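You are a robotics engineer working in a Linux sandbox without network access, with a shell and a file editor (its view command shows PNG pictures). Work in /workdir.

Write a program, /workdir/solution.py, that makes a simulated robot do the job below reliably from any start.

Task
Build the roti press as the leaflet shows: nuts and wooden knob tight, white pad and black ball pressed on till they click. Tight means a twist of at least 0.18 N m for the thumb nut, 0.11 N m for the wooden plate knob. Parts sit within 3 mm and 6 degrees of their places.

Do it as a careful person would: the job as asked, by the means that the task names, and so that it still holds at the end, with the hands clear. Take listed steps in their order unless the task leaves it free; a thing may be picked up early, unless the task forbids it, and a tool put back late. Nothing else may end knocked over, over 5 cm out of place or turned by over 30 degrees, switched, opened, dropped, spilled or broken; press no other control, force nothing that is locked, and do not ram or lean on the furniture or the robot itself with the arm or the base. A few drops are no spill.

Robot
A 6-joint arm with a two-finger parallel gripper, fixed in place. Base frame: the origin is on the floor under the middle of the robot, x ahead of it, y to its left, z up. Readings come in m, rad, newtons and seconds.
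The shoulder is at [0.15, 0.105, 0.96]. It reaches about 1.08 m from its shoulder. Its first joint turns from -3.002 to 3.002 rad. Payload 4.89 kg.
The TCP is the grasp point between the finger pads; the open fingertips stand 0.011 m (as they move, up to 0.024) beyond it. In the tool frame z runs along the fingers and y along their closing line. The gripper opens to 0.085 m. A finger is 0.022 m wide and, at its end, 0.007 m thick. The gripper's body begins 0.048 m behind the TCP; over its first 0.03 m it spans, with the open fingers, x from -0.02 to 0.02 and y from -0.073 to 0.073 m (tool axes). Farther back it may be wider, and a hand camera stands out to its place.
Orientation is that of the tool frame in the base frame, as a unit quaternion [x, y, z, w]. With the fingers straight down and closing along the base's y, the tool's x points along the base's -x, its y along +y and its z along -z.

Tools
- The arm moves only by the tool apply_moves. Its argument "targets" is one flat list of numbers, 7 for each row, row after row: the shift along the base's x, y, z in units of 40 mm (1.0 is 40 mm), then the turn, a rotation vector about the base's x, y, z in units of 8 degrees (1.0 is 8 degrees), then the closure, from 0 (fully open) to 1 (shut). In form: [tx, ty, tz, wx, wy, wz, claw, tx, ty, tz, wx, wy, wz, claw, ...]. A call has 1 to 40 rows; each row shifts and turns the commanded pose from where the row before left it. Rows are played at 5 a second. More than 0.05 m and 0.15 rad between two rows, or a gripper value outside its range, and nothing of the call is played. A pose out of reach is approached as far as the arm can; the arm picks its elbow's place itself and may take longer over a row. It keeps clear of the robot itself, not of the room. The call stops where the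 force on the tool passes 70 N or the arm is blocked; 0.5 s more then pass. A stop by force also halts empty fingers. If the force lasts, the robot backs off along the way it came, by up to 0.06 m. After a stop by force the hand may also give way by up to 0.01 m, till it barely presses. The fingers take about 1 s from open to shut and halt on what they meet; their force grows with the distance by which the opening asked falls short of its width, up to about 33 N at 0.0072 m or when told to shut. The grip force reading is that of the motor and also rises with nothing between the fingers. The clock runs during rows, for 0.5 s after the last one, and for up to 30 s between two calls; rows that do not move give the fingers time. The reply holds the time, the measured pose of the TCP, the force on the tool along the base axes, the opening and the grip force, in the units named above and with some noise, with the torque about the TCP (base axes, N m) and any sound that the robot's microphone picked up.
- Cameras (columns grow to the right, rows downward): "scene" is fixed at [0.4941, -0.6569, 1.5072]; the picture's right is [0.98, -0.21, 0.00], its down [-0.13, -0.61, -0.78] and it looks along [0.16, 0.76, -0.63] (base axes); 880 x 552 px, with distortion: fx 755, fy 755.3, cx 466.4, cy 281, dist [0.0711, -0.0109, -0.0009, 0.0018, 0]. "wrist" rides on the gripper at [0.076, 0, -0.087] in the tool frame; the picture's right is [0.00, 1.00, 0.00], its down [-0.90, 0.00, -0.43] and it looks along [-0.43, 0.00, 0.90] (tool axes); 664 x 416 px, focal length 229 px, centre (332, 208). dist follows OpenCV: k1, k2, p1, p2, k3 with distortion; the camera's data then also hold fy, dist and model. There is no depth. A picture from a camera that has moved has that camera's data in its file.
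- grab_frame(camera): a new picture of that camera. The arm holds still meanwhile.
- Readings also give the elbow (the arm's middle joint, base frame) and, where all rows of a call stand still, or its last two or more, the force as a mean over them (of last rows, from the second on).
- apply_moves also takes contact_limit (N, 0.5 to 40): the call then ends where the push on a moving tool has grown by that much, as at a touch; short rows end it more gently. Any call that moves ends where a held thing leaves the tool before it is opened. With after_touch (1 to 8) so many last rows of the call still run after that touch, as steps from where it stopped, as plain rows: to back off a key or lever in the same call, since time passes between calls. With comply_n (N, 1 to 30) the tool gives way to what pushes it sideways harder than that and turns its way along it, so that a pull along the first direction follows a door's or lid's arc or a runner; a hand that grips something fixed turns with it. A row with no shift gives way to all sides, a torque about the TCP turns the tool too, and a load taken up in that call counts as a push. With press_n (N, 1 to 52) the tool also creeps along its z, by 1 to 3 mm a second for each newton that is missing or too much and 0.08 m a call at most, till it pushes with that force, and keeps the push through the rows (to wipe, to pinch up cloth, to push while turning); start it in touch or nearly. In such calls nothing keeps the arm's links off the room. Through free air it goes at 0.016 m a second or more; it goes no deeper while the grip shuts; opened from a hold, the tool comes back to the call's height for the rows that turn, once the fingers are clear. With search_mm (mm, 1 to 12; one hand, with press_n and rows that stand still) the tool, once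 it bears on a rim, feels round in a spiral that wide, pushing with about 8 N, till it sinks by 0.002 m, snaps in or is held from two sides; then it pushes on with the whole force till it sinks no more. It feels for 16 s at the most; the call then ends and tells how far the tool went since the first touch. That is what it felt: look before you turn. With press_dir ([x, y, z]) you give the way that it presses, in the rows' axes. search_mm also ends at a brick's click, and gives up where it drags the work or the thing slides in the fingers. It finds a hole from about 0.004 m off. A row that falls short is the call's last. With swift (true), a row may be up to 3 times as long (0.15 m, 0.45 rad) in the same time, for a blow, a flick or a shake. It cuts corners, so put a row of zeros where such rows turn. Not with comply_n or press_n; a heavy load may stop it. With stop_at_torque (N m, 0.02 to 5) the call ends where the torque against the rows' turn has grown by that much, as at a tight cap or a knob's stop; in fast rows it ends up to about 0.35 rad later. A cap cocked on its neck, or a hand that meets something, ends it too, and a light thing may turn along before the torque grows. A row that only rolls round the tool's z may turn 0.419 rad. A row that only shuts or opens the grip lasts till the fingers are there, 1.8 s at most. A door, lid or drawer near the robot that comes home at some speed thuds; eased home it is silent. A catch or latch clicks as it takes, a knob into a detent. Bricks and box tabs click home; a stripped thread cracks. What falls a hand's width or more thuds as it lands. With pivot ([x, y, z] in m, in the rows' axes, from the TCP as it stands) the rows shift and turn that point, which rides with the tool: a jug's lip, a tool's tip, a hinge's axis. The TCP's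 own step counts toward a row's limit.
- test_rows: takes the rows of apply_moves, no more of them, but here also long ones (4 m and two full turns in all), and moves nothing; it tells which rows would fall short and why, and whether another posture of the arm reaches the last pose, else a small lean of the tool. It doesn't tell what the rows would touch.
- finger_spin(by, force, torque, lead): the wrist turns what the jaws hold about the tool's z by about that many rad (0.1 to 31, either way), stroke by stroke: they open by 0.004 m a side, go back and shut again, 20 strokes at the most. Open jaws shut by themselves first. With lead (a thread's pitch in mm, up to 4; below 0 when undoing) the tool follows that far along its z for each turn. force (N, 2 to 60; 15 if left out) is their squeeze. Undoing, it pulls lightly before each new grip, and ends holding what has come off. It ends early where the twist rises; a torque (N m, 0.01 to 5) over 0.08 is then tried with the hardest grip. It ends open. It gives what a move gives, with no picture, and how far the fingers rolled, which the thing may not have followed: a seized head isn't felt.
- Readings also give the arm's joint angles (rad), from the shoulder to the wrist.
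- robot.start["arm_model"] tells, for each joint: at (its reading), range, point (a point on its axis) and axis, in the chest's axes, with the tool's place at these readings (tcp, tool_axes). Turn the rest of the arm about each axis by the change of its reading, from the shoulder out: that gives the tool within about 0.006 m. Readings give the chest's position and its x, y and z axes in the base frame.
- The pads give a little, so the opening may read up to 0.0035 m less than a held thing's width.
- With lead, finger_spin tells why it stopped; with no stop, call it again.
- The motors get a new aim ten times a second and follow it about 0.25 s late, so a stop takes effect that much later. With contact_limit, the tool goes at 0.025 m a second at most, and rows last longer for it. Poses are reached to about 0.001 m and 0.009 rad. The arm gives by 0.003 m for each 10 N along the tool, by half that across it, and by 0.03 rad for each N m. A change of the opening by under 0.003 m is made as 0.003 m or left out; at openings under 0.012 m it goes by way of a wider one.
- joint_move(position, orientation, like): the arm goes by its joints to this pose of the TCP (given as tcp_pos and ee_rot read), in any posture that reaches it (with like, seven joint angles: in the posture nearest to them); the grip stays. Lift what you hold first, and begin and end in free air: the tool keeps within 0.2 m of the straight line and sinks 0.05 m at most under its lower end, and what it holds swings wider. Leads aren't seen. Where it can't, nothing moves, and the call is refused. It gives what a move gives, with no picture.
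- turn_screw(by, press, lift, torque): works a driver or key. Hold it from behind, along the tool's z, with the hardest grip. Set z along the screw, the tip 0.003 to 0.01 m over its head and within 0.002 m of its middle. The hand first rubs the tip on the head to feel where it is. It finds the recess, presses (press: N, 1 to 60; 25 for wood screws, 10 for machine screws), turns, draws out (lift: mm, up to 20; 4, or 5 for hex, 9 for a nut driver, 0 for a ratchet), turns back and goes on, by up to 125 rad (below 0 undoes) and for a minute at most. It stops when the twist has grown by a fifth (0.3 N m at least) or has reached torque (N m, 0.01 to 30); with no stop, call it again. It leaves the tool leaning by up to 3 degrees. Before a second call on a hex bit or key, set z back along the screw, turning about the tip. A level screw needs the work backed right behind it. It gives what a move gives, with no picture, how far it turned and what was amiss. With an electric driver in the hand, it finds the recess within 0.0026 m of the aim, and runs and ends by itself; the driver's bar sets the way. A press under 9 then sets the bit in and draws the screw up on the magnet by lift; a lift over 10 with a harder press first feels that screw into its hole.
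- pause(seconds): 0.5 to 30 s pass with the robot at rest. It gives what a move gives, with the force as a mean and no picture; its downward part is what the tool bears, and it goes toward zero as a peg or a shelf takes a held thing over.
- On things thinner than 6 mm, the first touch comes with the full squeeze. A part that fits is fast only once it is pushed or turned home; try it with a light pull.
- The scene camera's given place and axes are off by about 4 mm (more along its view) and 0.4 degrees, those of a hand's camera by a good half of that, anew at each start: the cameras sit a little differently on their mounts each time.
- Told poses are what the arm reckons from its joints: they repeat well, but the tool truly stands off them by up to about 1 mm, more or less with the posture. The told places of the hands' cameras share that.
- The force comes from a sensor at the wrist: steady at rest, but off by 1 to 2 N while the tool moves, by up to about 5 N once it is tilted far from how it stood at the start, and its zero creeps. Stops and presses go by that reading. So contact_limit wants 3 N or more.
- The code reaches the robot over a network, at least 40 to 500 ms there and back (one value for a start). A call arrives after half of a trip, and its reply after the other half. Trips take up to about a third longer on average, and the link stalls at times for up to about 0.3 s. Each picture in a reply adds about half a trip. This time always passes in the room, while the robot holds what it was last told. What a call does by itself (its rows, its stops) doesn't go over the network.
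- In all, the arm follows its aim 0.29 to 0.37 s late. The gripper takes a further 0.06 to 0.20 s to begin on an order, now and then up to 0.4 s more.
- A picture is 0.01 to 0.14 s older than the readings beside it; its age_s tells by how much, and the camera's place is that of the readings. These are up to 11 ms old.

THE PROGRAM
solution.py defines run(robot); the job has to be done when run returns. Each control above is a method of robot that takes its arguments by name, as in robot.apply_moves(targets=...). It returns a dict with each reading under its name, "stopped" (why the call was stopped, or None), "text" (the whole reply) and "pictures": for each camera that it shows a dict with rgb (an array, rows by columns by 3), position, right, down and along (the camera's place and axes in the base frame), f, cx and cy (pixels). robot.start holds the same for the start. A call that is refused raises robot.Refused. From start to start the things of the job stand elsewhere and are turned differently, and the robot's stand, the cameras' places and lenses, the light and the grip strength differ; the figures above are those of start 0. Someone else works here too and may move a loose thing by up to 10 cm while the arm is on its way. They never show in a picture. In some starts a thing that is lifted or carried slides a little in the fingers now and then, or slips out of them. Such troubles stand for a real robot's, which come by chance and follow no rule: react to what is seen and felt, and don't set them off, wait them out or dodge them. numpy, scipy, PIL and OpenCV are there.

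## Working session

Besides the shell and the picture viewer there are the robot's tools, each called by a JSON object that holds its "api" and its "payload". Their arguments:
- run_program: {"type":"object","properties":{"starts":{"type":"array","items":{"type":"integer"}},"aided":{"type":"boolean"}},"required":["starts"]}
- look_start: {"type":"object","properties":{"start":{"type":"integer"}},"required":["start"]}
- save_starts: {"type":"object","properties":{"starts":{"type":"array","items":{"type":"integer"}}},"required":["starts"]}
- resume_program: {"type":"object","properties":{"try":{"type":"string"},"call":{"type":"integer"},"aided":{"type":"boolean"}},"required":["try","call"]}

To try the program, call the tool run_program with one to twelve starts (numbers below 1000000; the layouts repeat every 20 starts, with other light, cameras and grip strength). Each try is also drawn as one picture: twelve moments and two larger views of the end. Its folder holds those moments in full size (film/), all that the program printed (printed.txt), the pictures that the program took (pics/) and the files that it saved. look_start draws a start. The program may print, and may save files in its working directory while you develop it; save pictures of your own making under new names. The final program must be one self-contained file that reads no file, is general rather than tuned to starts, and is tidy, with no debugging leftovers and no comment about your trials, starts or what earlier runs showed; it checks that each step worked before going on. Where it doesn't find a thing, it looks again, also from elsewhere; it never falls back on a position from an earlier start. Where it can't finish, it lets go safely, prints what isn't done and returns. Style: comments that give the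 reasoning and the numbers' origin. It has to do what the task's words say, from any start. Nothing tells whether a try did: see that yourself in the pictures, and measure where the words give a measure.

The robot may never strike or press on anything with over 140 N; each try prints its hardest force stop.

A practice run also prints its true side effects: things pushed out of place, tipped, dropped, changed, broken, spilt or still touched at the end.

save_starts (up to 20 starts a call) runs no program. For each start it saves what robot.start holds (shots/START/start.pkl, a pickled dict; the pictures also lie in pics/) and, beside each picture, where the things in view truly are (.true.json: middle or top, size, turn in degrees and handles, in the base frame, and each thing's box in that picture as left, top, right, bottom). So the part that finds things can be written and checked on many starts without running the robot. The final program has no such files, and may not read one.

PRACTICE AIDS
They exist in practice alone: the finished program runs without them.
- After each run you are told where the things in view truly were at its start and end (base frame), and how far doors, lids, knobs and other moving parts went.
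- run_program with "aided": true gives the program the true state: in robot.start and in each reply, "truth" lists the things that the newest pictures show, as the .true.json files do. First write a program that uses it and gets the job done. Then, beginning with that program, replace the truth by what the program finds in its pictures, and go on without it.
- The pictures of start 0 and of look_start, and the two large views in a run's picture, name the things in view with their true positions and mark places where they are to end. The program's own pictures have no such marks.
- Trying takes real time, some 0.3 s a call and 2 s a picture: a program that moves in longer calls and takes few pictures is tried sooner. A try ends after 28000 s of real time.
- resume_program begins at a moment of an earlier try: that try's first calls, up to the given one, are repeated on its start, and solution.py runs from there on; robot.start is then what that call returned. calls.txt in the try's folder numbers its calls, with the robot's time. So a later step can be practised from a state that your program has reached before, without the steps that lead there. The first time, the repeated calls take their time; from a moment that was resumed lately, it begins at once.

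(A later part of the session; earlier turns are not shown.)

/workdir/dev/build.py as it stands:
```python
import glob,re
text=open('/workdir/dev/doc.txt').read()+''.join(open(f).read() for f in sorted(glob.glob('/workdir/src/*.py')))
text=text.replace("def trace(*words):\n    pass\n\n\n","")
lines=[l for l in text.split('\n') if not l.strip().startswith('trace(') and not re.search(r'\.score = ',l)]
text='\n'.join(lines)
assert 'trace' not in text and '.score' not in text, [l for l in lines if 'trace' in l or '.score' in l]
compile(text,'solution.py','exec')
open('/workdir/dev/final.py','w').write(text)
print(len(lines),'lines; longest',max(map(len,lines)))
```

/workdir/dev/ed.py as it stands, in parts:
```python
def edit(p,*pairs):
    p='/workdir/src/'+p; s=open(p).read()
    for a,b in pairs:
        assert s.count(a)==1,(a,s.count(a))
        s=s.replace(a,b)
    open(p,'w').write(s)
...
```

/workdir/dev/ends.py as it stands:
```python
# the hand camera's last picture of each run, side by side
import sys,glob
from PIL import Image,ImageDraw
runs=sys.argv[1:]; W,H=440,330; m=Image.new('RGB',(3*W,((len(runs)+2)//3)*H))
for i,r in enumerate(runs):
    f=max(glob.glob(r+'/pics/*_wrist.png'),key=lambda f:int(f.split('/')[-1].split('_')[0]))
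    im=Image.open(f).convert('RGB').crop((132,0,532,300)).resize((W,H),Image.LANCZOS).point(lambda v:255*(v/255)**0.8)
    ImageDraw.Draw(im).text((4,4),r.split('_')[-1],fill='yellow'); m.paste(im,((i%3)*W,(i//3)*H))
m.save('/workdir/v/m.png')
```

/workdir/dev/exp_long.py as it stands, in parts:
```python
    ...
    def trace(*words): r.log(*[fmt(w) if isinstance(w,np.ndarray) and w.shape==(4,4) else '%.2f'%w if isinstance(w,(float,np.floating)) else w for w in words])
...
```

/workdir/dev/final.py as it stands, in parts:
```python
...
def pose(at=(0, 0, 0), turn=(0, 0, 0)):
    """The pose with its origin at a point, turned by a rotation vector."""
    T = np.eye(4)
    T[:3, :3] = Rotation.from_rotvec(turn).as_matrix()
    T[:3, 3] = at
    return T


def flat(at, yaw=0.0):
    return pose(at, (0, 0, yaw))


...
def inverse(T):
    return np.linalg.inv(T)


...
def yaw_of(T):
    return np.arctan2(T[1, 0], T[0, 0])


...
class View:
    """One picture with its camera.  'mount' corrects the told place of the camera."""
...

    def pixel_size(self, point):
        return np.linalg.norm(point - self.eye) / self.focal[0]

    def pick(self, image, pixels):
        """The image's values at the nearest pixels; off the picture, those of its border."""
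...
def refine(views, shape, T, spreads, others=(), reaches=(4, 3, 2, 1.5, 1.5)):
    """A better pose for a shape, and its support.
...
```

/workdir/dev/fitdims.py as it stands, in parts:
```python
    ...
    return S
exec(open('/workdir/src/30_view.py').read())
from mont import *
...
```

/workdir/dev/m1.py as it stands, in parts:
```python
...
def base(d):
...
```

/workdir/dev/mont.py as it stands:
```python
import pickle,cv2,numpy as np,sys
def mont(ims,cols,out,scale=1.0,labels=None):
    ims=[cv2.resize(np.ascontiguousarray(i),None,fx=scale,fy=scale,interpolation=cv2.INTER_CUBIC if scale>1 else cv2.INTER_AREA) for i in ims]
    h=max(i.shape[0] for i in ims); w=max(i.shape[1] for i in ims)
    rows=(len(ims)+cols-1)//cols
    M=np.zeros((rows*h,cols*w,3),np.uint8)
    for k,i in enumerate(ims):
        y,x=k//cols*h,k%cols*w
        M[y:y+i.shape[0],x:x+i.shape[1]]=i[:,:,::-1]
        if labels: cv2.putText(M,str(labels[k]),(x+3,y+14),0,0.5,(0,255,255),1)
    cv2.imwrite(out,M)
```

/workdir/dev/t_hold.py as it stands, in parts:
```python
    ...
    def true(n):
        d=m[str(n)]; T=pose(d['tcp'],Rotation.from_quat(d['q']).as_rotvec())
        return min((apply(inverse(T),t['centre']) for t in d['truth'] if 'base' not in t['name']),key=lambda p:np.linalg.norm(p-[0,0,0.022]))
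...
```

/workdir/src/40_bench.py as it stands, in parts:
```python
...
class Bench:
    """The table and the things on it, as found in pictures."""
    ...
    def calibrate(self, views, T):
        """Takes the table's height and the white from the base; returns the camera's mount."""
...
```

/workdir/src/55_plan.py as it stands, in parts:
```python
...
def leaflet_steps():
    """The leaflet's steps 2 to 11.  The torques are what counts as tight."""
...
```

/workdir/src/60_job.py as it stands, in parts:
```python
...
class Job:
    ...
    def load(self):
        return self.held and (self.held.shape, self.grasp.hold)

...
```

View /workdir/v/m.png

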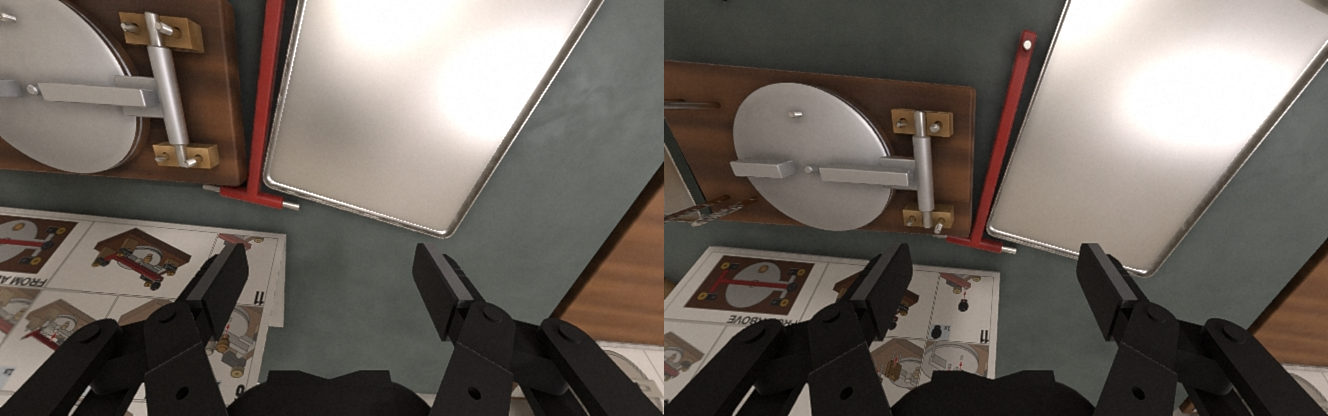

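```bash
cd /workdir; python3 dev/build.py; cp dev/final.py solution.py; python3 -m pyflakes solution.py 2>&1 | head; python3 -c "import ast;ast.parse(open('solution.py').read())"; grep -n -i "trace\|open(\|truth\|start [0-9]\|earlier run\|trial\|debug\|TODO\|\.score" solution.py; sed -n 1,40p solution.py; diff <(cat dev/src_v4/*.py) <(cat src/*.py) | grep '^>' | cut -c1-125
```

```text
1884 lines; longest 120
python3.13: No module named pyflakes
"""Builds the roti press in the order of its leaflet.

Seeing.  Base, parts, trays and leaflet are known as solid shapes.  A shape is found by sliding its
edges over the hand camera's pictures, and measured by fitting them to the pictures' edges.  The
same fit on the base also yields the camera's true mount and the table's height.

Planning.  Grasps, free spots and ways are chosen by the room that hand, arm and held part have
among those shapes.  A part that is hemmed in or too far out for an upright hand is first set down
somewhere better; one that has fallen over is stood up again, and if need be slid out of a corner.

Fitting.  Each part is looked at just before it is taken, and again in the fingers over its seat.
It is lowered by feel.  Nuts and knob are turned till the twist rises, pad and ball are pushed till
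they click, and all other parts are checked in a picture.  When a step goes wrong, the robot looks
round again and repeats it; after seven failures in one step it clears its hand and says what is left.
"""
from functools import cached_property, lru_cache
from itertools import product

import cv2
import numpy as np
from scipy.spatial import ConvexHull
from scipy.spatial.transform import Rotation

MM = 0.001
DEG = np.pi / 180
UP = np.array([0.0, 0.0, 1.0])


# ---------------------------------------------------------------- poses and shapes
# A pose is a 4 x 4 matrix that takes a thing's own axes to the robot's base frame.

def pose(at=(0, 0, 0), turn=(0, 0, 0)):
    """The pose with its origin at a point, turned by a rotation vector."""
    T = np.eye(4)
    T[:3, :3] = Rotation.from_rotvec(turn).as_matrix()
    T[:3, 3] = at
    return T


def flat(at, yaw=0.0):
>         self.weight, self.long = weight, period > np.pi
>             parts = [part.middle for part in self.loose if part.kind.long == long]
>             rises = (0, 12, 24) if self.upset else (0,)   # it may have landed on the lever
>             discs = [at for rise in rises for at in self.discs(views, tiles + (PLATE_H + rise) * MM * UP, 3)]
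>         up = T[:3, 2] if kind.long else UP   # a long part's tilt is seen to a degree, so the hand can follow it
>             tips = apply(T, at) + (lift * MM - beyond) * up
>             tool = turned(pointing(tips, facing, lean * DEG - np.arcsin(up @ heading(facing))), slope * heading(facing))
>     def all_grasps(self, part):
>         if part.fallen:
>             return self.rightings(part.kind, part.T)
>         return self.grasps(part.kind, part.T, range(-60, 61, 6), (0, 8, -8, 16, -16), (0, 6, -6), (0, 3, 7.3, 9.3))
> 
>         return self.best(self.all_grasps(part), lambda grasp: self.grasp_room(grasp, part.T, things))
>     def way_out(self, part):
>         """A short slide after which a part could be grasped: (tool pose on its top, shift), or None."""
>         things, grasps = self.others(part), self.all_grasps(part)
>         grasps = grasps[::1 + len(grasps) // 60]   # a sample of them all tells enough
>         top = np.r_[part.middle[:2], apply(part.T, part.shape.points)[:, 2].max() + finger_reach(0)]
>         tools = [pointing(top, self.arm.outward(top) + turn * DEG) for turn in range(-90, 90, 30)]
>         # The gaps are measured with the part 3 mm off what it lies on.
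>         lifted = raised(part.T, 3 * MM)
>         least = min(0, self.bench.gap(part.shape, lifted, things)) - MM
>         for length, way in product((0.02, 0.035), np.arange(0, 360, 30) * DEG):
>             steps = np.linspace(0, length * heading(way), 4)
>             if (all(self.bench.gap(part.shape, shifted(lifted, step), things) > least for step in steps)
>                     and any(self.grasp_room(g, shifted(part.T, steps[-1]), things) > 3 * MM for g in grasps)):
>                 for tool in tools:
>                     if all(self.shaft(shifted(tool, step), 0.03, 0, things) > 3 * MM for step in steps):
>                         return tool, steps[-1]
>         return None
> 
>         # A part that has slid down in the fingers touches early, by up to the depth of the grip.
>         if (self.arm.tool - tool)[2, 3] > max(grasp.above - Grasp.CLEAR, 0.008) + 4 * MM:
>             return self.draw_clear(part)
>     def draw_clear(self, part):
>         """Slides a part out of a corner with the shut fingertips; 4 N are too little to move the press."""
>         arm, way = self.arm, self.plan.way_out(part)
>         self.plan.failed.clear()
>         if way is None:
>             raise Trouble(f"the {part.kind.name} cannot be grasped", part.middle)
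>         tool, shift = way
>         trace('draw', tool, shift * 1e3)
>         arm.grip(0)
>         self.go(raised(tool, 0.03))
>         arm.move(raised(tool, -6 * MM), rest=0, contact_limit=3)
>         arm.move(shifted(arm.tool, shift), step=2 * MM, press_n=4)
>         arm.move(raised(arm.tool, 0.03), step=0.01, rest=0)
>         part.T = shifted(part.T, shift)
> 
>         if part.kind.long:
>             part.fallen = tilt_of(part.T) > 30 * DEG   # up to there it can be taken as it lies
>         elif tilt_of(part.T) < 7 * DEG:   # a small part's tilt is seen to 6 degrees
>         if not kind.long:
>             if push is None or (seat.kind.long and "search_mm" in push):
>         for height in ((0.3,) if kind.long else (None, 0.17)):
>                 if troubles > 6:
```

```bash
cd /workdir; timeout 500 python3 dev/t_plan.py 0 7 14 2>&1 | tail -12 | cut -c1-220; python3 - <<'E'
# names that are defined but never used
import ast,re
s=open('/workdir/solution.py').read(); t=ast.parse(s)
names=[n.name for n in ast.walk(t) if isinstance(n,(ast.FunctionDef,ast.ClassDef))]+[x.id for n in t.body if isinstance(n,ast.Assign) for tg in n.targets for x in ast.walk(tg) if isinstance(x,ast.Name)]
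print('unused:',[n for n in names if len(re.findall(r'\b'+n+r'\b',s))<2])
E
```

```text
   thumb nut lean 36 q6 -2 w26/38;   set down thumb nut [897.9 46.2 744.1 | -2.6 t0.0]

start 0 done 17 sim 1066 cpu 25
   low block lean 0 q6 34 w20/32;   low block lean 0 q6 29 w20/32;   cap lean 0 q6 -72 w52/64;   lever lean 0 q6 -23 w14/26;   cap lean 0 q6 -63 w52/64;   cap lean 0 q6 30 w52/67;   set down cap [643.0 -21.5 740.3 | 45.0
   cap lean 0 q6 30 w52/64;   thumb nut lean 0 q6 27 w26/38;   set down thumb nut [893.0 -96.5 744.3 | 47.5 t0.0]

start 7 done 17 sim 1021 cpu 17
   low block lean 0 q6 -41 w52/64;   low block lean 0 q6 42 w20/32;   cap lean 0 q6 76 w52/64;   cap lean 0 q6 -59 w52/64;   lever lean 0 q6 14 w14/26;   cap lean 0 q6 -50 w52/64;   cap lean 6 q6 48 w52/64;   set down ca
   cap lean 0 q6 50 w52/64;   thumb nut lean 0 q6 36 w26/38;   set down thumb nut [837.7 31.9 744.1 | 1.8 t0.0]
   thumb nut lean 6 q6 -1 w26/38;   set down thumb nut [862.7 181.9 740.1 | 50.1 t0.0]

start 14 done 17 sim 1049 cpu 42
unused: ['wrap', 'run', 'pixel_size']
```

```bash
cd /workdir; grep -n -A3 "^def wrap" src/10_geom.py; grep -n "wrap(\|pixel_size" dev/lib.py src/*.py; python3 - <<'E'
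import re
exec(open('dev/ed.py').read())
edit('30_view.py',('''    def pixel_size(self, point):
        return np.linalg.norm(point - self.eye) / self.focal[0]

''',''))
p='src/10_geom.py'; s=open(p).read(); s2=re.sub(r'def wrap\(.*?\n\n\n','',s,count=1,flags=re.S); print(len(s)-len(s2)); open(p,'w').write(s2)
E
python3 dev/build.py; cp dev/final.py solution.py; python3 -c "
import importlib.util as u
s=u.spec_from_file_location('s','solution.py'); m=u.module_from_spec(s); s.loader.exec_module(m); print(m.run)"; md5sum solution.py; cp -r src dev/src_v5
```

```text
54:def wrap(angle, period=2 * np.pi):
55-    return (angle + period / 2) % period - period / 2
56-
57-
src/10_geom.py:54:def wrap(angle, period=2 * np.pi):
src/30_view.py:51:    def pixel_size(self, point):
91
1877 lines; longest 120
<function run at 0x7f760003b600>
5adf1e73ec363a0ad400e31a7650d9dd  solution.py
```

{"api": "run_program", "payload": {"starts": [100,101,102,103,104,105]}}

```text
start 100: the program ran to its end; ended at 1428 s after 573 calls; force stops 0; side effects: none; picture: runs/033_start100/film.png
truly, at the start (base frame, m): roti press base middle [0.597, 0.222, 0.792], turned 161.0 degrees; upper press plate middle [0.31, 0.46, 0.757], turned -136.0 degrees; press lever middle [0.416, 0.423, 0.757], turned 44.0 degrees; low bearing block middle [0.822, 0.105, 0.754], turned -48.0 degrees; bearing cap middle [0.734, 0.017, 0.75], turned -42.0 degrees; low bearing block middle [0.921, -0.008, 0.754], turned -171.0 degrees; bearing cap middle [0.789, -0.038, 0.75], turned -44.0 degrees; tall bearing block middle [1.0, 0.199, 0.764], turned -90.0 degrees; bearing cap middle [0.77, 0.083, 0.75], turned -29.0 degrees; tall bearing block middle [0.943, 0.044, 0.768],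 turned 136.0 degrees; bearing cap middle [0.833, 0.006, 0.75], turned -48.0 degrees; thumb nut middle [0.844, -0.093, 0.751], turned 135.0 degrees; thumb nut middle [0.888, -0.05, 0.751], turned 135.0 degrees; thumb nut middle [1.092, 0.104, 0.747], turned -165.0 degrees; thumb nut middle [0.984, 0.007, 0.751], turned 49.0 degrees; pressure pad middle [0.69, -0.027, 0.754], turned 135.0 degrees
truly, at the end (base frame, m): roti press base middle [0.597, 0.222, 0.792], turned 161.0 degrees; upper press plate middle [0.618, 0.217, 0.797], turned 161.0 degrees; press lever middle [0.605, 0.219, 0.826], turned 161.0 degrees; low bearing block middle [0.685, 0.139, 0.782], turned -19.0 degrees; bearing cap middle [0.685, 0.139, 0.799], turned -19.0 degrees; low bearing block middle [0.717, 0.234, 0.782], turned 161.0 degrees; bearing cap middle [0.717, 0.234, 0.799], turned -19.0 degrees; tall bearing block middle [0.509, 0.305, 0.796], turned -18.0 degrees; bearing cap middle [0.508, 0.305, 0.827], turned -18.0 degrees; tall bearing block middle [0.476, 0.21, 0.796], turned 161.0 degrees; bearing cap middle [0.477, 0.211, 0.827], turned -19.0 degrees; thumb nut middle [0.7, 0.134, 0.813], turned 85.0 degrees; thumb nut middle [0.732, 0.229, 0.813], turned 56.0 degrees; thumb nut middle [0.494, 0.31, 0.841], turned 53.0 degrees; pressure pad middle [0.598, 0.224, 0.802], turned 116.0 degrees; wooden plate knob middle [0.614, 0.271, 0.807], turned 148.0 degrees
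trying again: the thumb nut slipped out of the fingers

start 101: the program ran to its end; ended at 1192 s after 466 calls; force stops 0; side effects: none; picture: runs/033_start101/film.png
truly, at the start (base frame, m): roti press base middle [0.496, 0.226, 0.792], turned 35.0 degrees; upper press plate middle [0.205, 0.445, 0.757], turned -147.0 degrees; press lever middle [0.301, 0.389, 0.757], turned 33.0 degrees; low bearing block middle [0.701, 0.076, 0.754], turned -35.0 degrees; bearing cap middle [0.665, 0.001, 0.75], turned 35.0 degrees; low bearing block middle [0.924, 0.232, 0.75], turned -134.0 degrees; bearing cap middle [0.683, -0.074, 0.75], turned -44.0 degrees; tall bearing block middle [0.872, 0.104, 0.764], turned 50.0 degrees; bearing cap middle [0.515, 0.013, 0.746], turned 114.0 degrees; tall bearing block middle [0.813, 0.041, 0.768], turned -118.0 degrees; bearing cap middle [0.727, -0.03, 0.75], turned -48.0 degrees; thumb nut middle [0.738, -0.129, 0.751], turned 135.0 degrees; thumb nut middle [0.782, -0.085, 0.751], turned 135.0 degrees; thumb nut middle [0.843, -0.051, 0.751], turned -127.0 degrees; thumb nut middle [0.744, 0.027, 0.751], turned -86.0 degrees; pressure pad middle [0.584, -0.062, 0.754], turned 135.0 degrees
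truly, at the end (base frame, m): roti press base middle [0.495, 0.226, 0.792], turned 35.0 degrees; upper press plate middle [0.478, 0.213, 0.797], turned 36.0 degrees; press lever middle [0.488, 0.221, 0.826], turned 35.0 degrees; low bearing block middle [0.376, 0.203, 0.782], turned 36.0 degrees; bearing cap middle [0.435, 0.122, 0.799], turned 35.0 degrees; low bearing block middle [0.434, 0.122, 0.782], turned 35.0 degrees; bearing cap middle [0.556, 0.33, 0.827], turned -144.0 degrees; tall bearing block middle [0.615, 0.249, 0.796], turned 35.0 degrees; bearing cap middle [0.377, 0.203, 0.799], turned 35.0 degrees; tall bearing block middle [0.555, 0.331, 0.796], turned -144.0 degrees; bearing cap middle [0.614, 0.248, 0.827], turned -144.0 degrees; thumb nut middle [0.421, 0.112, 0.813], turned 140.0 degrees; thumb nut middle [0.569, 0.34, 0.841], turned 136.0 degrees; thumb nut middle [0.627, 0.258, 0.841], turned -112.0 degrees; thumb nut middle [0.364, 0.194, 0.813], turned -88.0 degrees; pressure pad middle [0.495, 0.226, 0.802], turned 140.0 degrees

start 102: the program ran to its end; ended at 1334 s after 488 calls; force stops 0; side effects: none; picture: runs/033_start102/film.png
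truly, at the start (base frame, m): roti press base middle [0.51, 0.147, 0.792], turned 60.0 degrees; upper press plate middle [0.266, 0.373, 0.757], turned -138.0 degrees; press lever middle [0.37, 0.333, 0.757], turned 42.0 degrees; low bearing block middle [0.74, 0.035, 0.754], turned 27.0 degrees; bearing cap middle [0.689, -0.017, 0.75], turned 30.0 degrees; low bearing block middle [0.806, -0.021, 0.754], turned -46.0 degrees; bearing cap middle [0.718, -0.109, 0.75], turned -44.0 degrees; tall bearing block middle [0.916, 0.108, 0.764], turned -113.0 degrees; bearing cap middle [0.588, -0.013, 0.746], turned 134.0 degrees; tall bearing block middle [0.873, 0.006, 0.768], turned -141.0 degrees; bearing cap middle [0.762, -0.065, 0.75], turned -48.0 degrees; thumb nut middle [0.774, -0.164, 0.751], turned 135.0 degrees; thumb nut middle [0.817, -0.12, 0.751], turned 135.0 degrees; thumb nut middle [0.914, -0.057, 0.751], turned 131.0 degrees; thumb nut middle [0.97, 0.013, 0.747], turned -90.0 degrees; pressure pad middle [0.619, -0.098, 0.754], turned 135.0 degrees
truly, at the end (base frame, m): roti press base middle [0.509, 0.148, 0.792], turned 60.0 degrees; upper press plate middle [0.499, 0.129, 0.797], turned 60.0 degrees; press lever middle [0.505, 0.14, 0.826], turned 60.0 degrees; low bearing block middle [0.41, 0.078, 0.782], turned 60.0 degrees; low bearing block middle [0.498, 0.027, 0.782], turned -120.0 degrees; bearing cap middle [0.497, 0.028, 0.799], turned -120.0 degrees; tall bearing block middle [0.608, 0.217, 0.796], turned -120.0 degrees; bearing cap middle [0.608, 0.217, 0.827], turned -120.0 degrees; tall bearing block middle [0.521, 0.267, 0.796], turned -120.0 degrees; bearing cap middle [0.521, 0.268, 0.827], turned -120.0 degrees; thumb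 nut middle [0.489, 0.014, 0.813], turned 154.0 degrees; thumb nut middle [0.529, 0.282, 0.841], turned -172.0 degrees; thumb nut middle [0.616, 0.231, 0.841], turned -93.0 degrees; pressure pad middle [0.51, 0.147, 0.802], turned 162.0 degrees; wooden plate knob middle [0.553, 0.122, 0.807], turned 48.0 degrees; lever ball middle [0.447, 0.042, 0.846], turned 104.0 degrees

start 103: the program ran to its end; ended at 1254 s after 504 calls; force stops 0; side effects: none; picture: runs/033_start103/film.png
truly, at the start (base frame, m): roti press base middle [0.643, 0.332, 0.792], turned -38.0 degrees; upper press plate middle [0.311, 0.561, 0.757], turned -145.0 degrees; press lever middle [0.41, 0.508, 0.757], turned 35.0 degrees; low bearing block middle [0.822, 0.175, 0.754], turned -48.0 degrees; bearing cap middle [0.588, 0.191, 0.746], turned 108.0 degrees; low bearing block middle [0.87, 0.112, 0.754], turned 166.0 degrees; bearing cap middle [0.789, 0.033, 0.75], turned -44.0 degrees; tall bearing block middle [0.866, 0.219, 0.768], turned -44.0 degrees; bearing cap middle [0.742, 0.124, 0.75], turned -46.0 degrees; tall bearing block middle [0.966, 0.237, 0.764], turned 165.0 degrees; bearing cap middle [0.833, 0.076, 0.75], turned -48.0 degrees; thumb nut middle [0.844, -0.023, 0.751], turned 135.0 degrees; thumb nut middle [0.888, 0.021, 0.751], turned 135.0 degrees; thumb nut middle [0.974, 0.08, 0.751], turned -118.0 degrees; thumb nut middle [0.995, 0.124, 0.751], turned 143.0 degrees; pressure pad middle [0.69, 0.044, 0.754], turned 135.0 degrees
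truly, at the end (base frame, m): roti press base middle [0.643, 0.332, 0.792], turned -38.0 degrees; upper press plate middle [0.626, 0.345, 0.797], turned -38.0 degrees; press lever middle [0.638, 0.338, 0.826], turned -38.0 degrees; low bearing block middle [0.588, 0.44, 0.782], turned -37.0 degrees; bearing cap middle [0.588, 0.44, 0.799], turned 141.0 degrees; low bearing block middle [0.526, 0.36, 0.782], turned 142.0 degrees; bearing cap middle [0.526, 0.36, 0.799], turned -39.0 degrees; tall bearing block middle [0.761, 0.302, 0.796], turned -38.0 degrees; bearing cap middle [0.698, 0.224, 0.827], turned -38.0 degrees; tall bearing block middle [0.699, 0.223, 0.796], turned 142.0 degrees; bearing cap middle [0.761, 0.303, 0.827], turned -39.0 degrees; thumb nut middle [0.576, 0.449, 0.813], turned 66.0 degrees; thumb nut middle [0.773, 0.293, 0.841], turned -127.0 degrees; thumb nut middle [0.711, 0.214, 0.841], turned 73.0 degrees; pressure pad middle [0.643, 0.332, 0.802], turned 97.0 degrees; wooden plate knob middle [0.613, 0.292, 0.807], turned 127.0 degrees

start 104: the program ran to its end; ended at 1186 s after 505 calls; force stops 0; side effects: none; picture: runs/033_start104/film.png
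truly, at the start (base frame, m): roti press base middle [0.482, 0.326, 0.792], turned -44.0 degrees; upper press plate middle [0.17, 0.511, 0.757], turned -131.0 degrees; press lever middle [0.278, 0.484, 0.757], turned 49.0 degrees; low bearing block middle [0.675, 0.18, 0.754], turned -52.0 degrees; bearing cap middle [0.505, 0.138, 0.746], turned 132.0 degrees; low bearing block middle [0.726, 0.121, 0.754], turned -50.0 degrees; bearing cap middle [0.633, 0.039, 0.75], turned -48.0 degrees; tall bearing block middle [0.872, 0.256, 0.764], turned 35.0 degrees; bearing cap middle [0.615, 0.145, 0.75], turned -60.0 degrees; tall bearing block middle [0.743, 0.177, 0.768], turned -81.0 degrees; bearing cap middle [0.679, 0.08, 0.75], turned -52.0 degrees; thumb nut middle [0.684, -0.019, 0.751], turned 131.0 degrees; thumb nut middle [0.731, 0.021, 0.751], turned 131.0 degrees; thumb nut middle [0.777, 0.062, 0.751], turned 131.0 degrees; thumb nut middle [0.832, 0.083, 0.751], turned -151.0 degrees; pressure pad middle [0.535, 0.057, 0.754], turned 131.0 degrees
truly, at the end (base frame, m): roti press base middle [0.481, 0.325, 0.792], turned -44.0 degrees; upper press plate middle [0.466, 0.34, 0.797], turned -43.0 degrees; press lever middle [0.476, 0.332, 0.826], turned -44.0 degrees; low bearing block middle [0.437, 0.438, 0.782], turned -43.0 degrees; bearing cap middle [0.595, 0.284, 0.827], turned 136.0 degrees; low bearing block middle [0.368, 0.365, 0.782], turned -43.0 degrees; bearing cap middle [0.438, 0.438, 0.799], turned -44.0 degrees; tall bearing block middle [0.525, 0.213, 0.796], turned -44.0 degrees; bearing cap middle [0.525, 0.213, 0.827], turned 136.0 degrees; tall bearing block middle [0.595, 0.285, 0.796], turned -44.0 degrees; bearing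 cap middle [0.368, 0.365, 0.799], turned -43.0 degrees; thumb nut middle [0.426, 0.449, 0.813], turned 36.0 degrees; thumb nut middle [0.356, 0.377, 0.813], turned 92.0 degrees; thumb nut middle [0.607, 0.273, 0.841], turned 64.0 degrees; thumb nut middle [0.537, 0.202, 0.841], turned -158.0 degrees; pressure pad middle [0.481, 0.325, 0.802], turned 120.0 degrees
trying again: the white pad has been moved

start 105: the program ran to its end; ended at 989 s after 462 calls; force stops 0; side effects: none; picture: runs/033_start105/film.png
truly, at the start (base frame, m): roti press base middle [0.644, 0.25, 0.792], turned 51.0 degrees; upper press plate middle [0.372, 0.49, 0.757], turned -136.0 degrees; press lever middle [0.477, 0.452, 0.757], turned 44.0 degrees; low bearing block middle [1.083, 0.287, 0.75], turned -80.0 degrees; bearing cap middle [0.8, 0.073, 0.75], turned 7.0 degrees; low bearing block middle [0.927, 0.065, 0.754], turned 56.0 degrees; bearing cap middle [0.817, -0.001, 0.75], turned -47.0 degrees; tall bearing block middle [0.908, 0.194, 0.768], turned -35.0 degrees; bearing cap middle [0.688, 0.083, 0.751], turned 132.0 degrees; tall bearing block middle [0.994, 0.224, 0.764], turned 129.0 degrees; bearing cap middle [0.863, 0.041, 0.75], turned -51.0 degrees; thumb nut middle [0.869, -0.059, 0.751], turned 132.0 degrees; thumb nut middle [0.915, -0.017, 0.751], turned 132.0 degrees; thumb nut middle [0.961, 0.025, 0.751], turned 132.0 degrees; thumb nut middle [1.007, 0.066, 0.751], turned 132.0 degrees; pressure pad middle [0.718, 0.015, 0.754], turned 132.0 degrees
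truly, at the end (base frame, m): roti press base middle [0.643, 0.25, 0.792], turned 51.0 degrees; upper press plate middle [0.631, 0.232, 0.797], turned 51.0 degrees; press lever middle [0.638, 0.243, 0.826], turned 51.0 degrees; low bearing block middle [0.613, 0.132, 0.782], turned 50.0 degrees; bearing cap middle [0.535, 0.196, 0.799], turned 51.0 degrees; low bearing block middle [0.535, 0.196, 0.782], turned 51.0 degrees; bearing cap middle [0.614, 0.132, 0.799], turned -129.0 degrees; tall bearing block middle [0.674, 0.366, 0.796], turned 51.0 degrees; bearing cap middle [0.69, 0.083, 0.752], turned 132.0 degrees; tall bearing block middle [0.752, 0.304, 0.796], turned -129.0 degrees; bearing cap middle [0.674, 0.366, 0.827], turned -129.0 degrees; thumb nut middle [0.525, 0.183, 0.813], turned 155.0 degrees; thumb nut middle [0.603, 0.12, 0.813], turned 140.0 degrees; thumb nut middle [0.962, 0.024, 0.751], turned 132.0 degrees; thumb nut middle [1.008, 0.066, 0.751], turned 132.0 degrees; pressure pad middle [0.645, 0.249, 0.802], turned 154.0 degrees
trying again: the cap is stuck
trying again: the cap is stuck
trying again: no cap that can be taken is in sight
trying again: no cap that can be taken is in sight
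trying again: no cap that can be taken is in sight
trying again: no cap that can be taken is in sight
stopped: no cap that can be taken is in sight
not fitted: cap, thumb nut, thumb nut, black ball
```

```bash
cd /workdir; python3 - <<'E'
import glob,re
for run in sorted(glob.glob('runs/024_*')+glob.glob('runs/029_*')+glob.glob('runs/030_*')):
    step=None; o={}
    for l in open(run+'/trace.txt'):
        w=l.split()
        if w[:1]==['===']: step=int(w[2])
        if w[:1]==['carrier'] and step in(7,8,16): o[step]=l[l.index('[')+1:l.index(' t0')]
    print(run[5:],' ; '.join('%s'%o.get(k) for k in(7,8,16)))
E
python3 dev/ends.py runs/033_start10[0-5]
```

```text
024_start72 -0.5 0.7 44.5 | 0.3 ; -0.8 0.8 44.5 | 0.5 ; -1.2 0.6 73.0 | 0.1
024_start74 -0.5 -0.7 44.5 | -0.1 ; -0.8 -2.1 44.5 | -0.1 ; -2.0 -0.0 73.0 | 0.1
024_start75 0.0 0.6 44.5 | 0.5 ; -0.5 0.1 44.5 | 0.3 ; 0.0 0.2 73.0 | 0.0
024_start83 0.4 -0.2 44.5 | 0.9 ; -0.2 -0.5 44.5 | -0.1 ; -1.1 1.6 73.0 | 0.4
024_start84 0.3 -0.7 44.5 | -0.3 ; -1.0 -0.9 44.5 | 0.0 ; -1.0 -0.4 73.0 | -0.2
024_start87 0.2 0.1 44.5 | 0.3 ; -0.2 -1.0 44.5 | 0.2 ; -0.1 -0.7 73.0 | 0.1
029_start88 -0.4 0.1 44.5 | -0.1 ; -0.3 -0.1 44.5 | -0.2 ; 0.2 1.1 73.0 | -0.2
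029_start89 0.4 -0.2 44.5 | 0.5 ; -0.3 0.5 44.5 | 0.2 ; 1.8 0.5 73.0 | -0.2
029_start90 0.4 0.1 44.5 | 0.4 ; 0.3 -0.2 44.5 | -0.1 ; 0.2 0.2 73.0 | 0.3
029_start91 -0.6 0.2 44.5 | 0.6 ; 0.0 -0.8 44.5 | 0.3 ; 0.3 -0.0 73.0 | -0.3
029_start92 -0.2 0.4 44.5 | 0.5 ; -0.8 -0.5 44.5 | -0.2 ; -0.9 -0.1 73.0 | -0.3
029_start93 0.6 0.0 44.5 | 0.5 ; 0.1 -0.3 44.5 | 0.5 ; 0.4 0.6 73.0 | 0.4
030_start94 -0.1 -1.2 44.5 | -0.5 ; -0.5 -1.4 44.5 | -0.3 ; -1.3 -0.2 73.0 | 0.2
030_start95 0.6 0.3 44.5 | -0.2 ; 0.1 -0.4 44.5 | -0.0 ; -0.5 0.1 73.0 | -0.1
030_start96 -0.4 0.4 44.5 | 0.3 ; -0.6 -0.4 44.5 | 0.2 ; -1.0 0.7 73.0 | -0.2
030_start97 -0.9 -1.0 44.5 | 0.5 ; -1.3 -2.0 44.5 | -0.0 ; -0.3 0.5 73.0 | 0.1
030_start98 0.3 0.1 44.5 | 0.4 ; -0.1 -1.0 44.5 | -0.4 ; -0.4 0.6 73.0 | -0.5
030_start99 0.0 -0.6 44.5 | 0.1 ; 0.1 -0.6 44.5 | 0.0 ; -0.1 0.5 73.0 | 0.2
```

View /workdir/v/m.png

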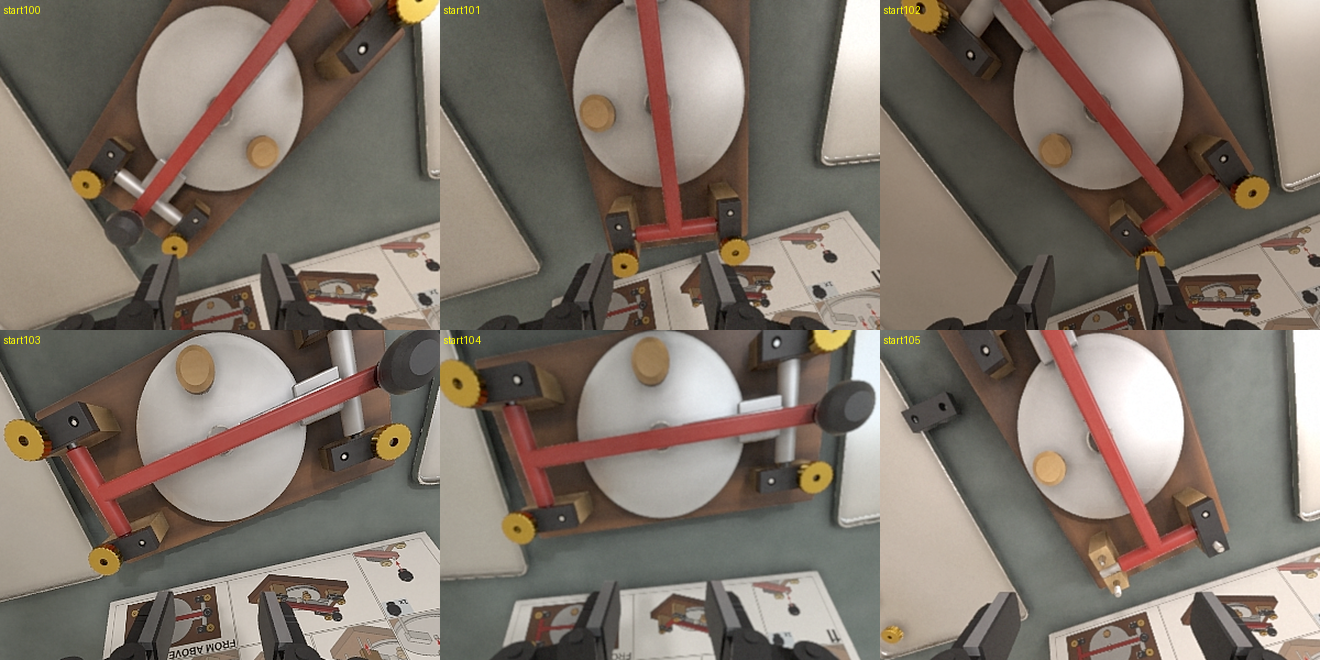

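```bash
cd /workdir; cat > dev/offs.py <<'E'
# final offsets of plate and lever against the base, from each run's last picture
exec(open('/workdir/dev/lib.py').read())
def view(f,mount=None,o=0.085):
    c=json.load(open(f[:-4]+'.json')); c['rgb']=cv2.imread(f)[:,:,::-1].copy(); return View(c,mount,o)
for run in sys.argv[1:]:
    fs=sorted(glob.glob(run+'/pics/*_wrist.png'),key=lambda f:int(f.split('/')[-1].split('_')[0]))[1:]
    s=int(run.split('start')[-1])%20
    t=[u for u in json.load(open(f'/workdir/shots/{s}/pics/000_scene.true.json')) if u['name']=='roti press base'][0]
    vs=[view(f) for f in fs[:8]]; b=Bench(); T=flat((*t['centre'][:2],0.74),t['yaw']*DEG)
    M=b.calibrate(vs,T); v=view(fs[-1],M,0.045); T=b.base.T
    def parts(T):
        out=[]
        for seat in leaflet_steps():
            car=next((P for k,P in out if k is seat.on),T); out.append((seat.kind,car@pose(seat.at)))
        return out
    for _ in range(2): T,sb=refine([v],BASE_SHAPE,T,(2,2,0,0,0,1),[(k.shape,P) for k,P in parts(T)],(4,3,2,1.5,1.5))
    res=[]
    for kind in (PLATE,LEVER):
        P0=next(P for k,P in parts(T) if k is kind); hid=[(k.shape,P) for k,P in parts(T) if k is not kind]
        P,sp=max((refine([v],kind.shape,P0@pose((0,y*MM,0)),(1,2,0,0,0,0.7),hid) for y in (-2,0,2)),key=lambda f:f[1])
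        d=inverse(P0)@P; res.append('%s x%+.1f y%+.1f yaw%+.1f (%.2f)'%(kind.name[-5:],*(d[:2,3]*1e3),np.degrees(yaw_of(d)),sp))
    print(run[5:],'%.2f'%sb,*res)
E
python3 dev/offs.py runs/029_* runs/030_* runs/033_*
```

```text
Traceback (most recent call last):
  File "/workdir/dev/offs.py", line 8, in <module>
    t=[u for u in json.load(open(f'/workdir/shots/{s}/pics/000_scene.true.json')) if u['name']=='roti press base'][0]
                                                                                     ~^^^^^^^^
TypeError: string indices must be integers, not 'str'
```

```bash
cd /workdir; sed -i "s/000_scene.true.json')) if/000_scene.true.json'))['things'] if/" dev/offs.py; python3 dev/offs.py runs/029_* runs/030_* runs/033_*
```

```text
029_start88 0.95 plate x+0.1 y-0.4 yaw-0.4 (0.99) lever x+0.8 y+0.3 yaw+0.1 (0.97)
029_start89 0.97 plate x+0.3 y+0.2 yaw+0.3 (0.97) lever x+0.0 y-0.9 yaw+0.1 (0.91)
029_start90 0.91 plate x-1.2 y-0.7 yaw-0.1 (0.98) lever x+0.0 y-0.1 yaw-0.0 (0.97)
029_start91 0.93 plate x-1.7 y-0.9 yaw+0.1 (0.97) lever x+0.0 y-0.4 yaw-0.3 (1.00)
029_start92 0.76 plate x+5.3 y-0.7 yaw+0.6 (0.99) lever x-2.1 y-0.5 yaw-0.4 (0.82)
029_start93 0.92 plate x+0.2 y-0.7 yaw+0.2 (0.99) lever x+0.0 y+0.6 yaw-0.1 (0.96)
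030_start94 0.96 plate x-0.0 y-0.4 yaw-0.3 (0.92) lever x+0.1 y+0.1 yaw-0.2 (0.90)
030_start95 0.88 plate x-0.9 y-0.7 yaw-0.2 (0.95) lever x+0.0 y-0.2 yaw-0.2 (0.97)
030_start96 0.94 plate x+0.7 y-0.6 yaw+0.1 (0.99) lever x+0.7 y-0.5 yaw-0.1 (0.94)
030_start97 0.93 plate x-0.4 y-1.1 yaw+0.0 (0.84) lever x-0.4 y+1.2 yaw-0.1 (0.87)
030_start98 0.93 plate x-0.5 y-0.9 yaw-0.1 (0.96) lever x-0.0 y+1.2 yaw-0.4 (0.83)
030_start99 0.89 plate x-1.6 y-0.5 yaw+0.1 (0.99) lever x+0.0 y+0.6 yaw-0.2 (0.98)
033_start100 0.94 plate x-0.5 y-1.9 yaw-0.3 (0.95) lever x+0.2 y+0.1 yaw+0.2 (0.96)
033_start101 0.91 plate x+1.3 y-0.5 yaw-0.1 (0.99) lever x+1.0 y+0.4 yaw-0.1 (0.88)
033_start102 0.94 plate x+0.3 y-0.9 yaw+0.2 (0.99) lever x+0.3 y-0.1 yaw-0.2 (0.86)
033_start103 0.93 plate x-0.6 y+0.3 yaw+0.6 (0.99) lever x+0.2 y+1.5 yaw-0.1 (0.92)
033_start104 0.94 plate x+0.0 y-0.1 yaw+0.7 (0.92) lever x-0.3 y+0.8 yaw+0.0 (0.81)
033_start105 0.98 plate x+0.7 y-1.4 yaw-0.1 (0.98) lever x+0.3 y+0.3 yaw+0.1 (0.91)
```

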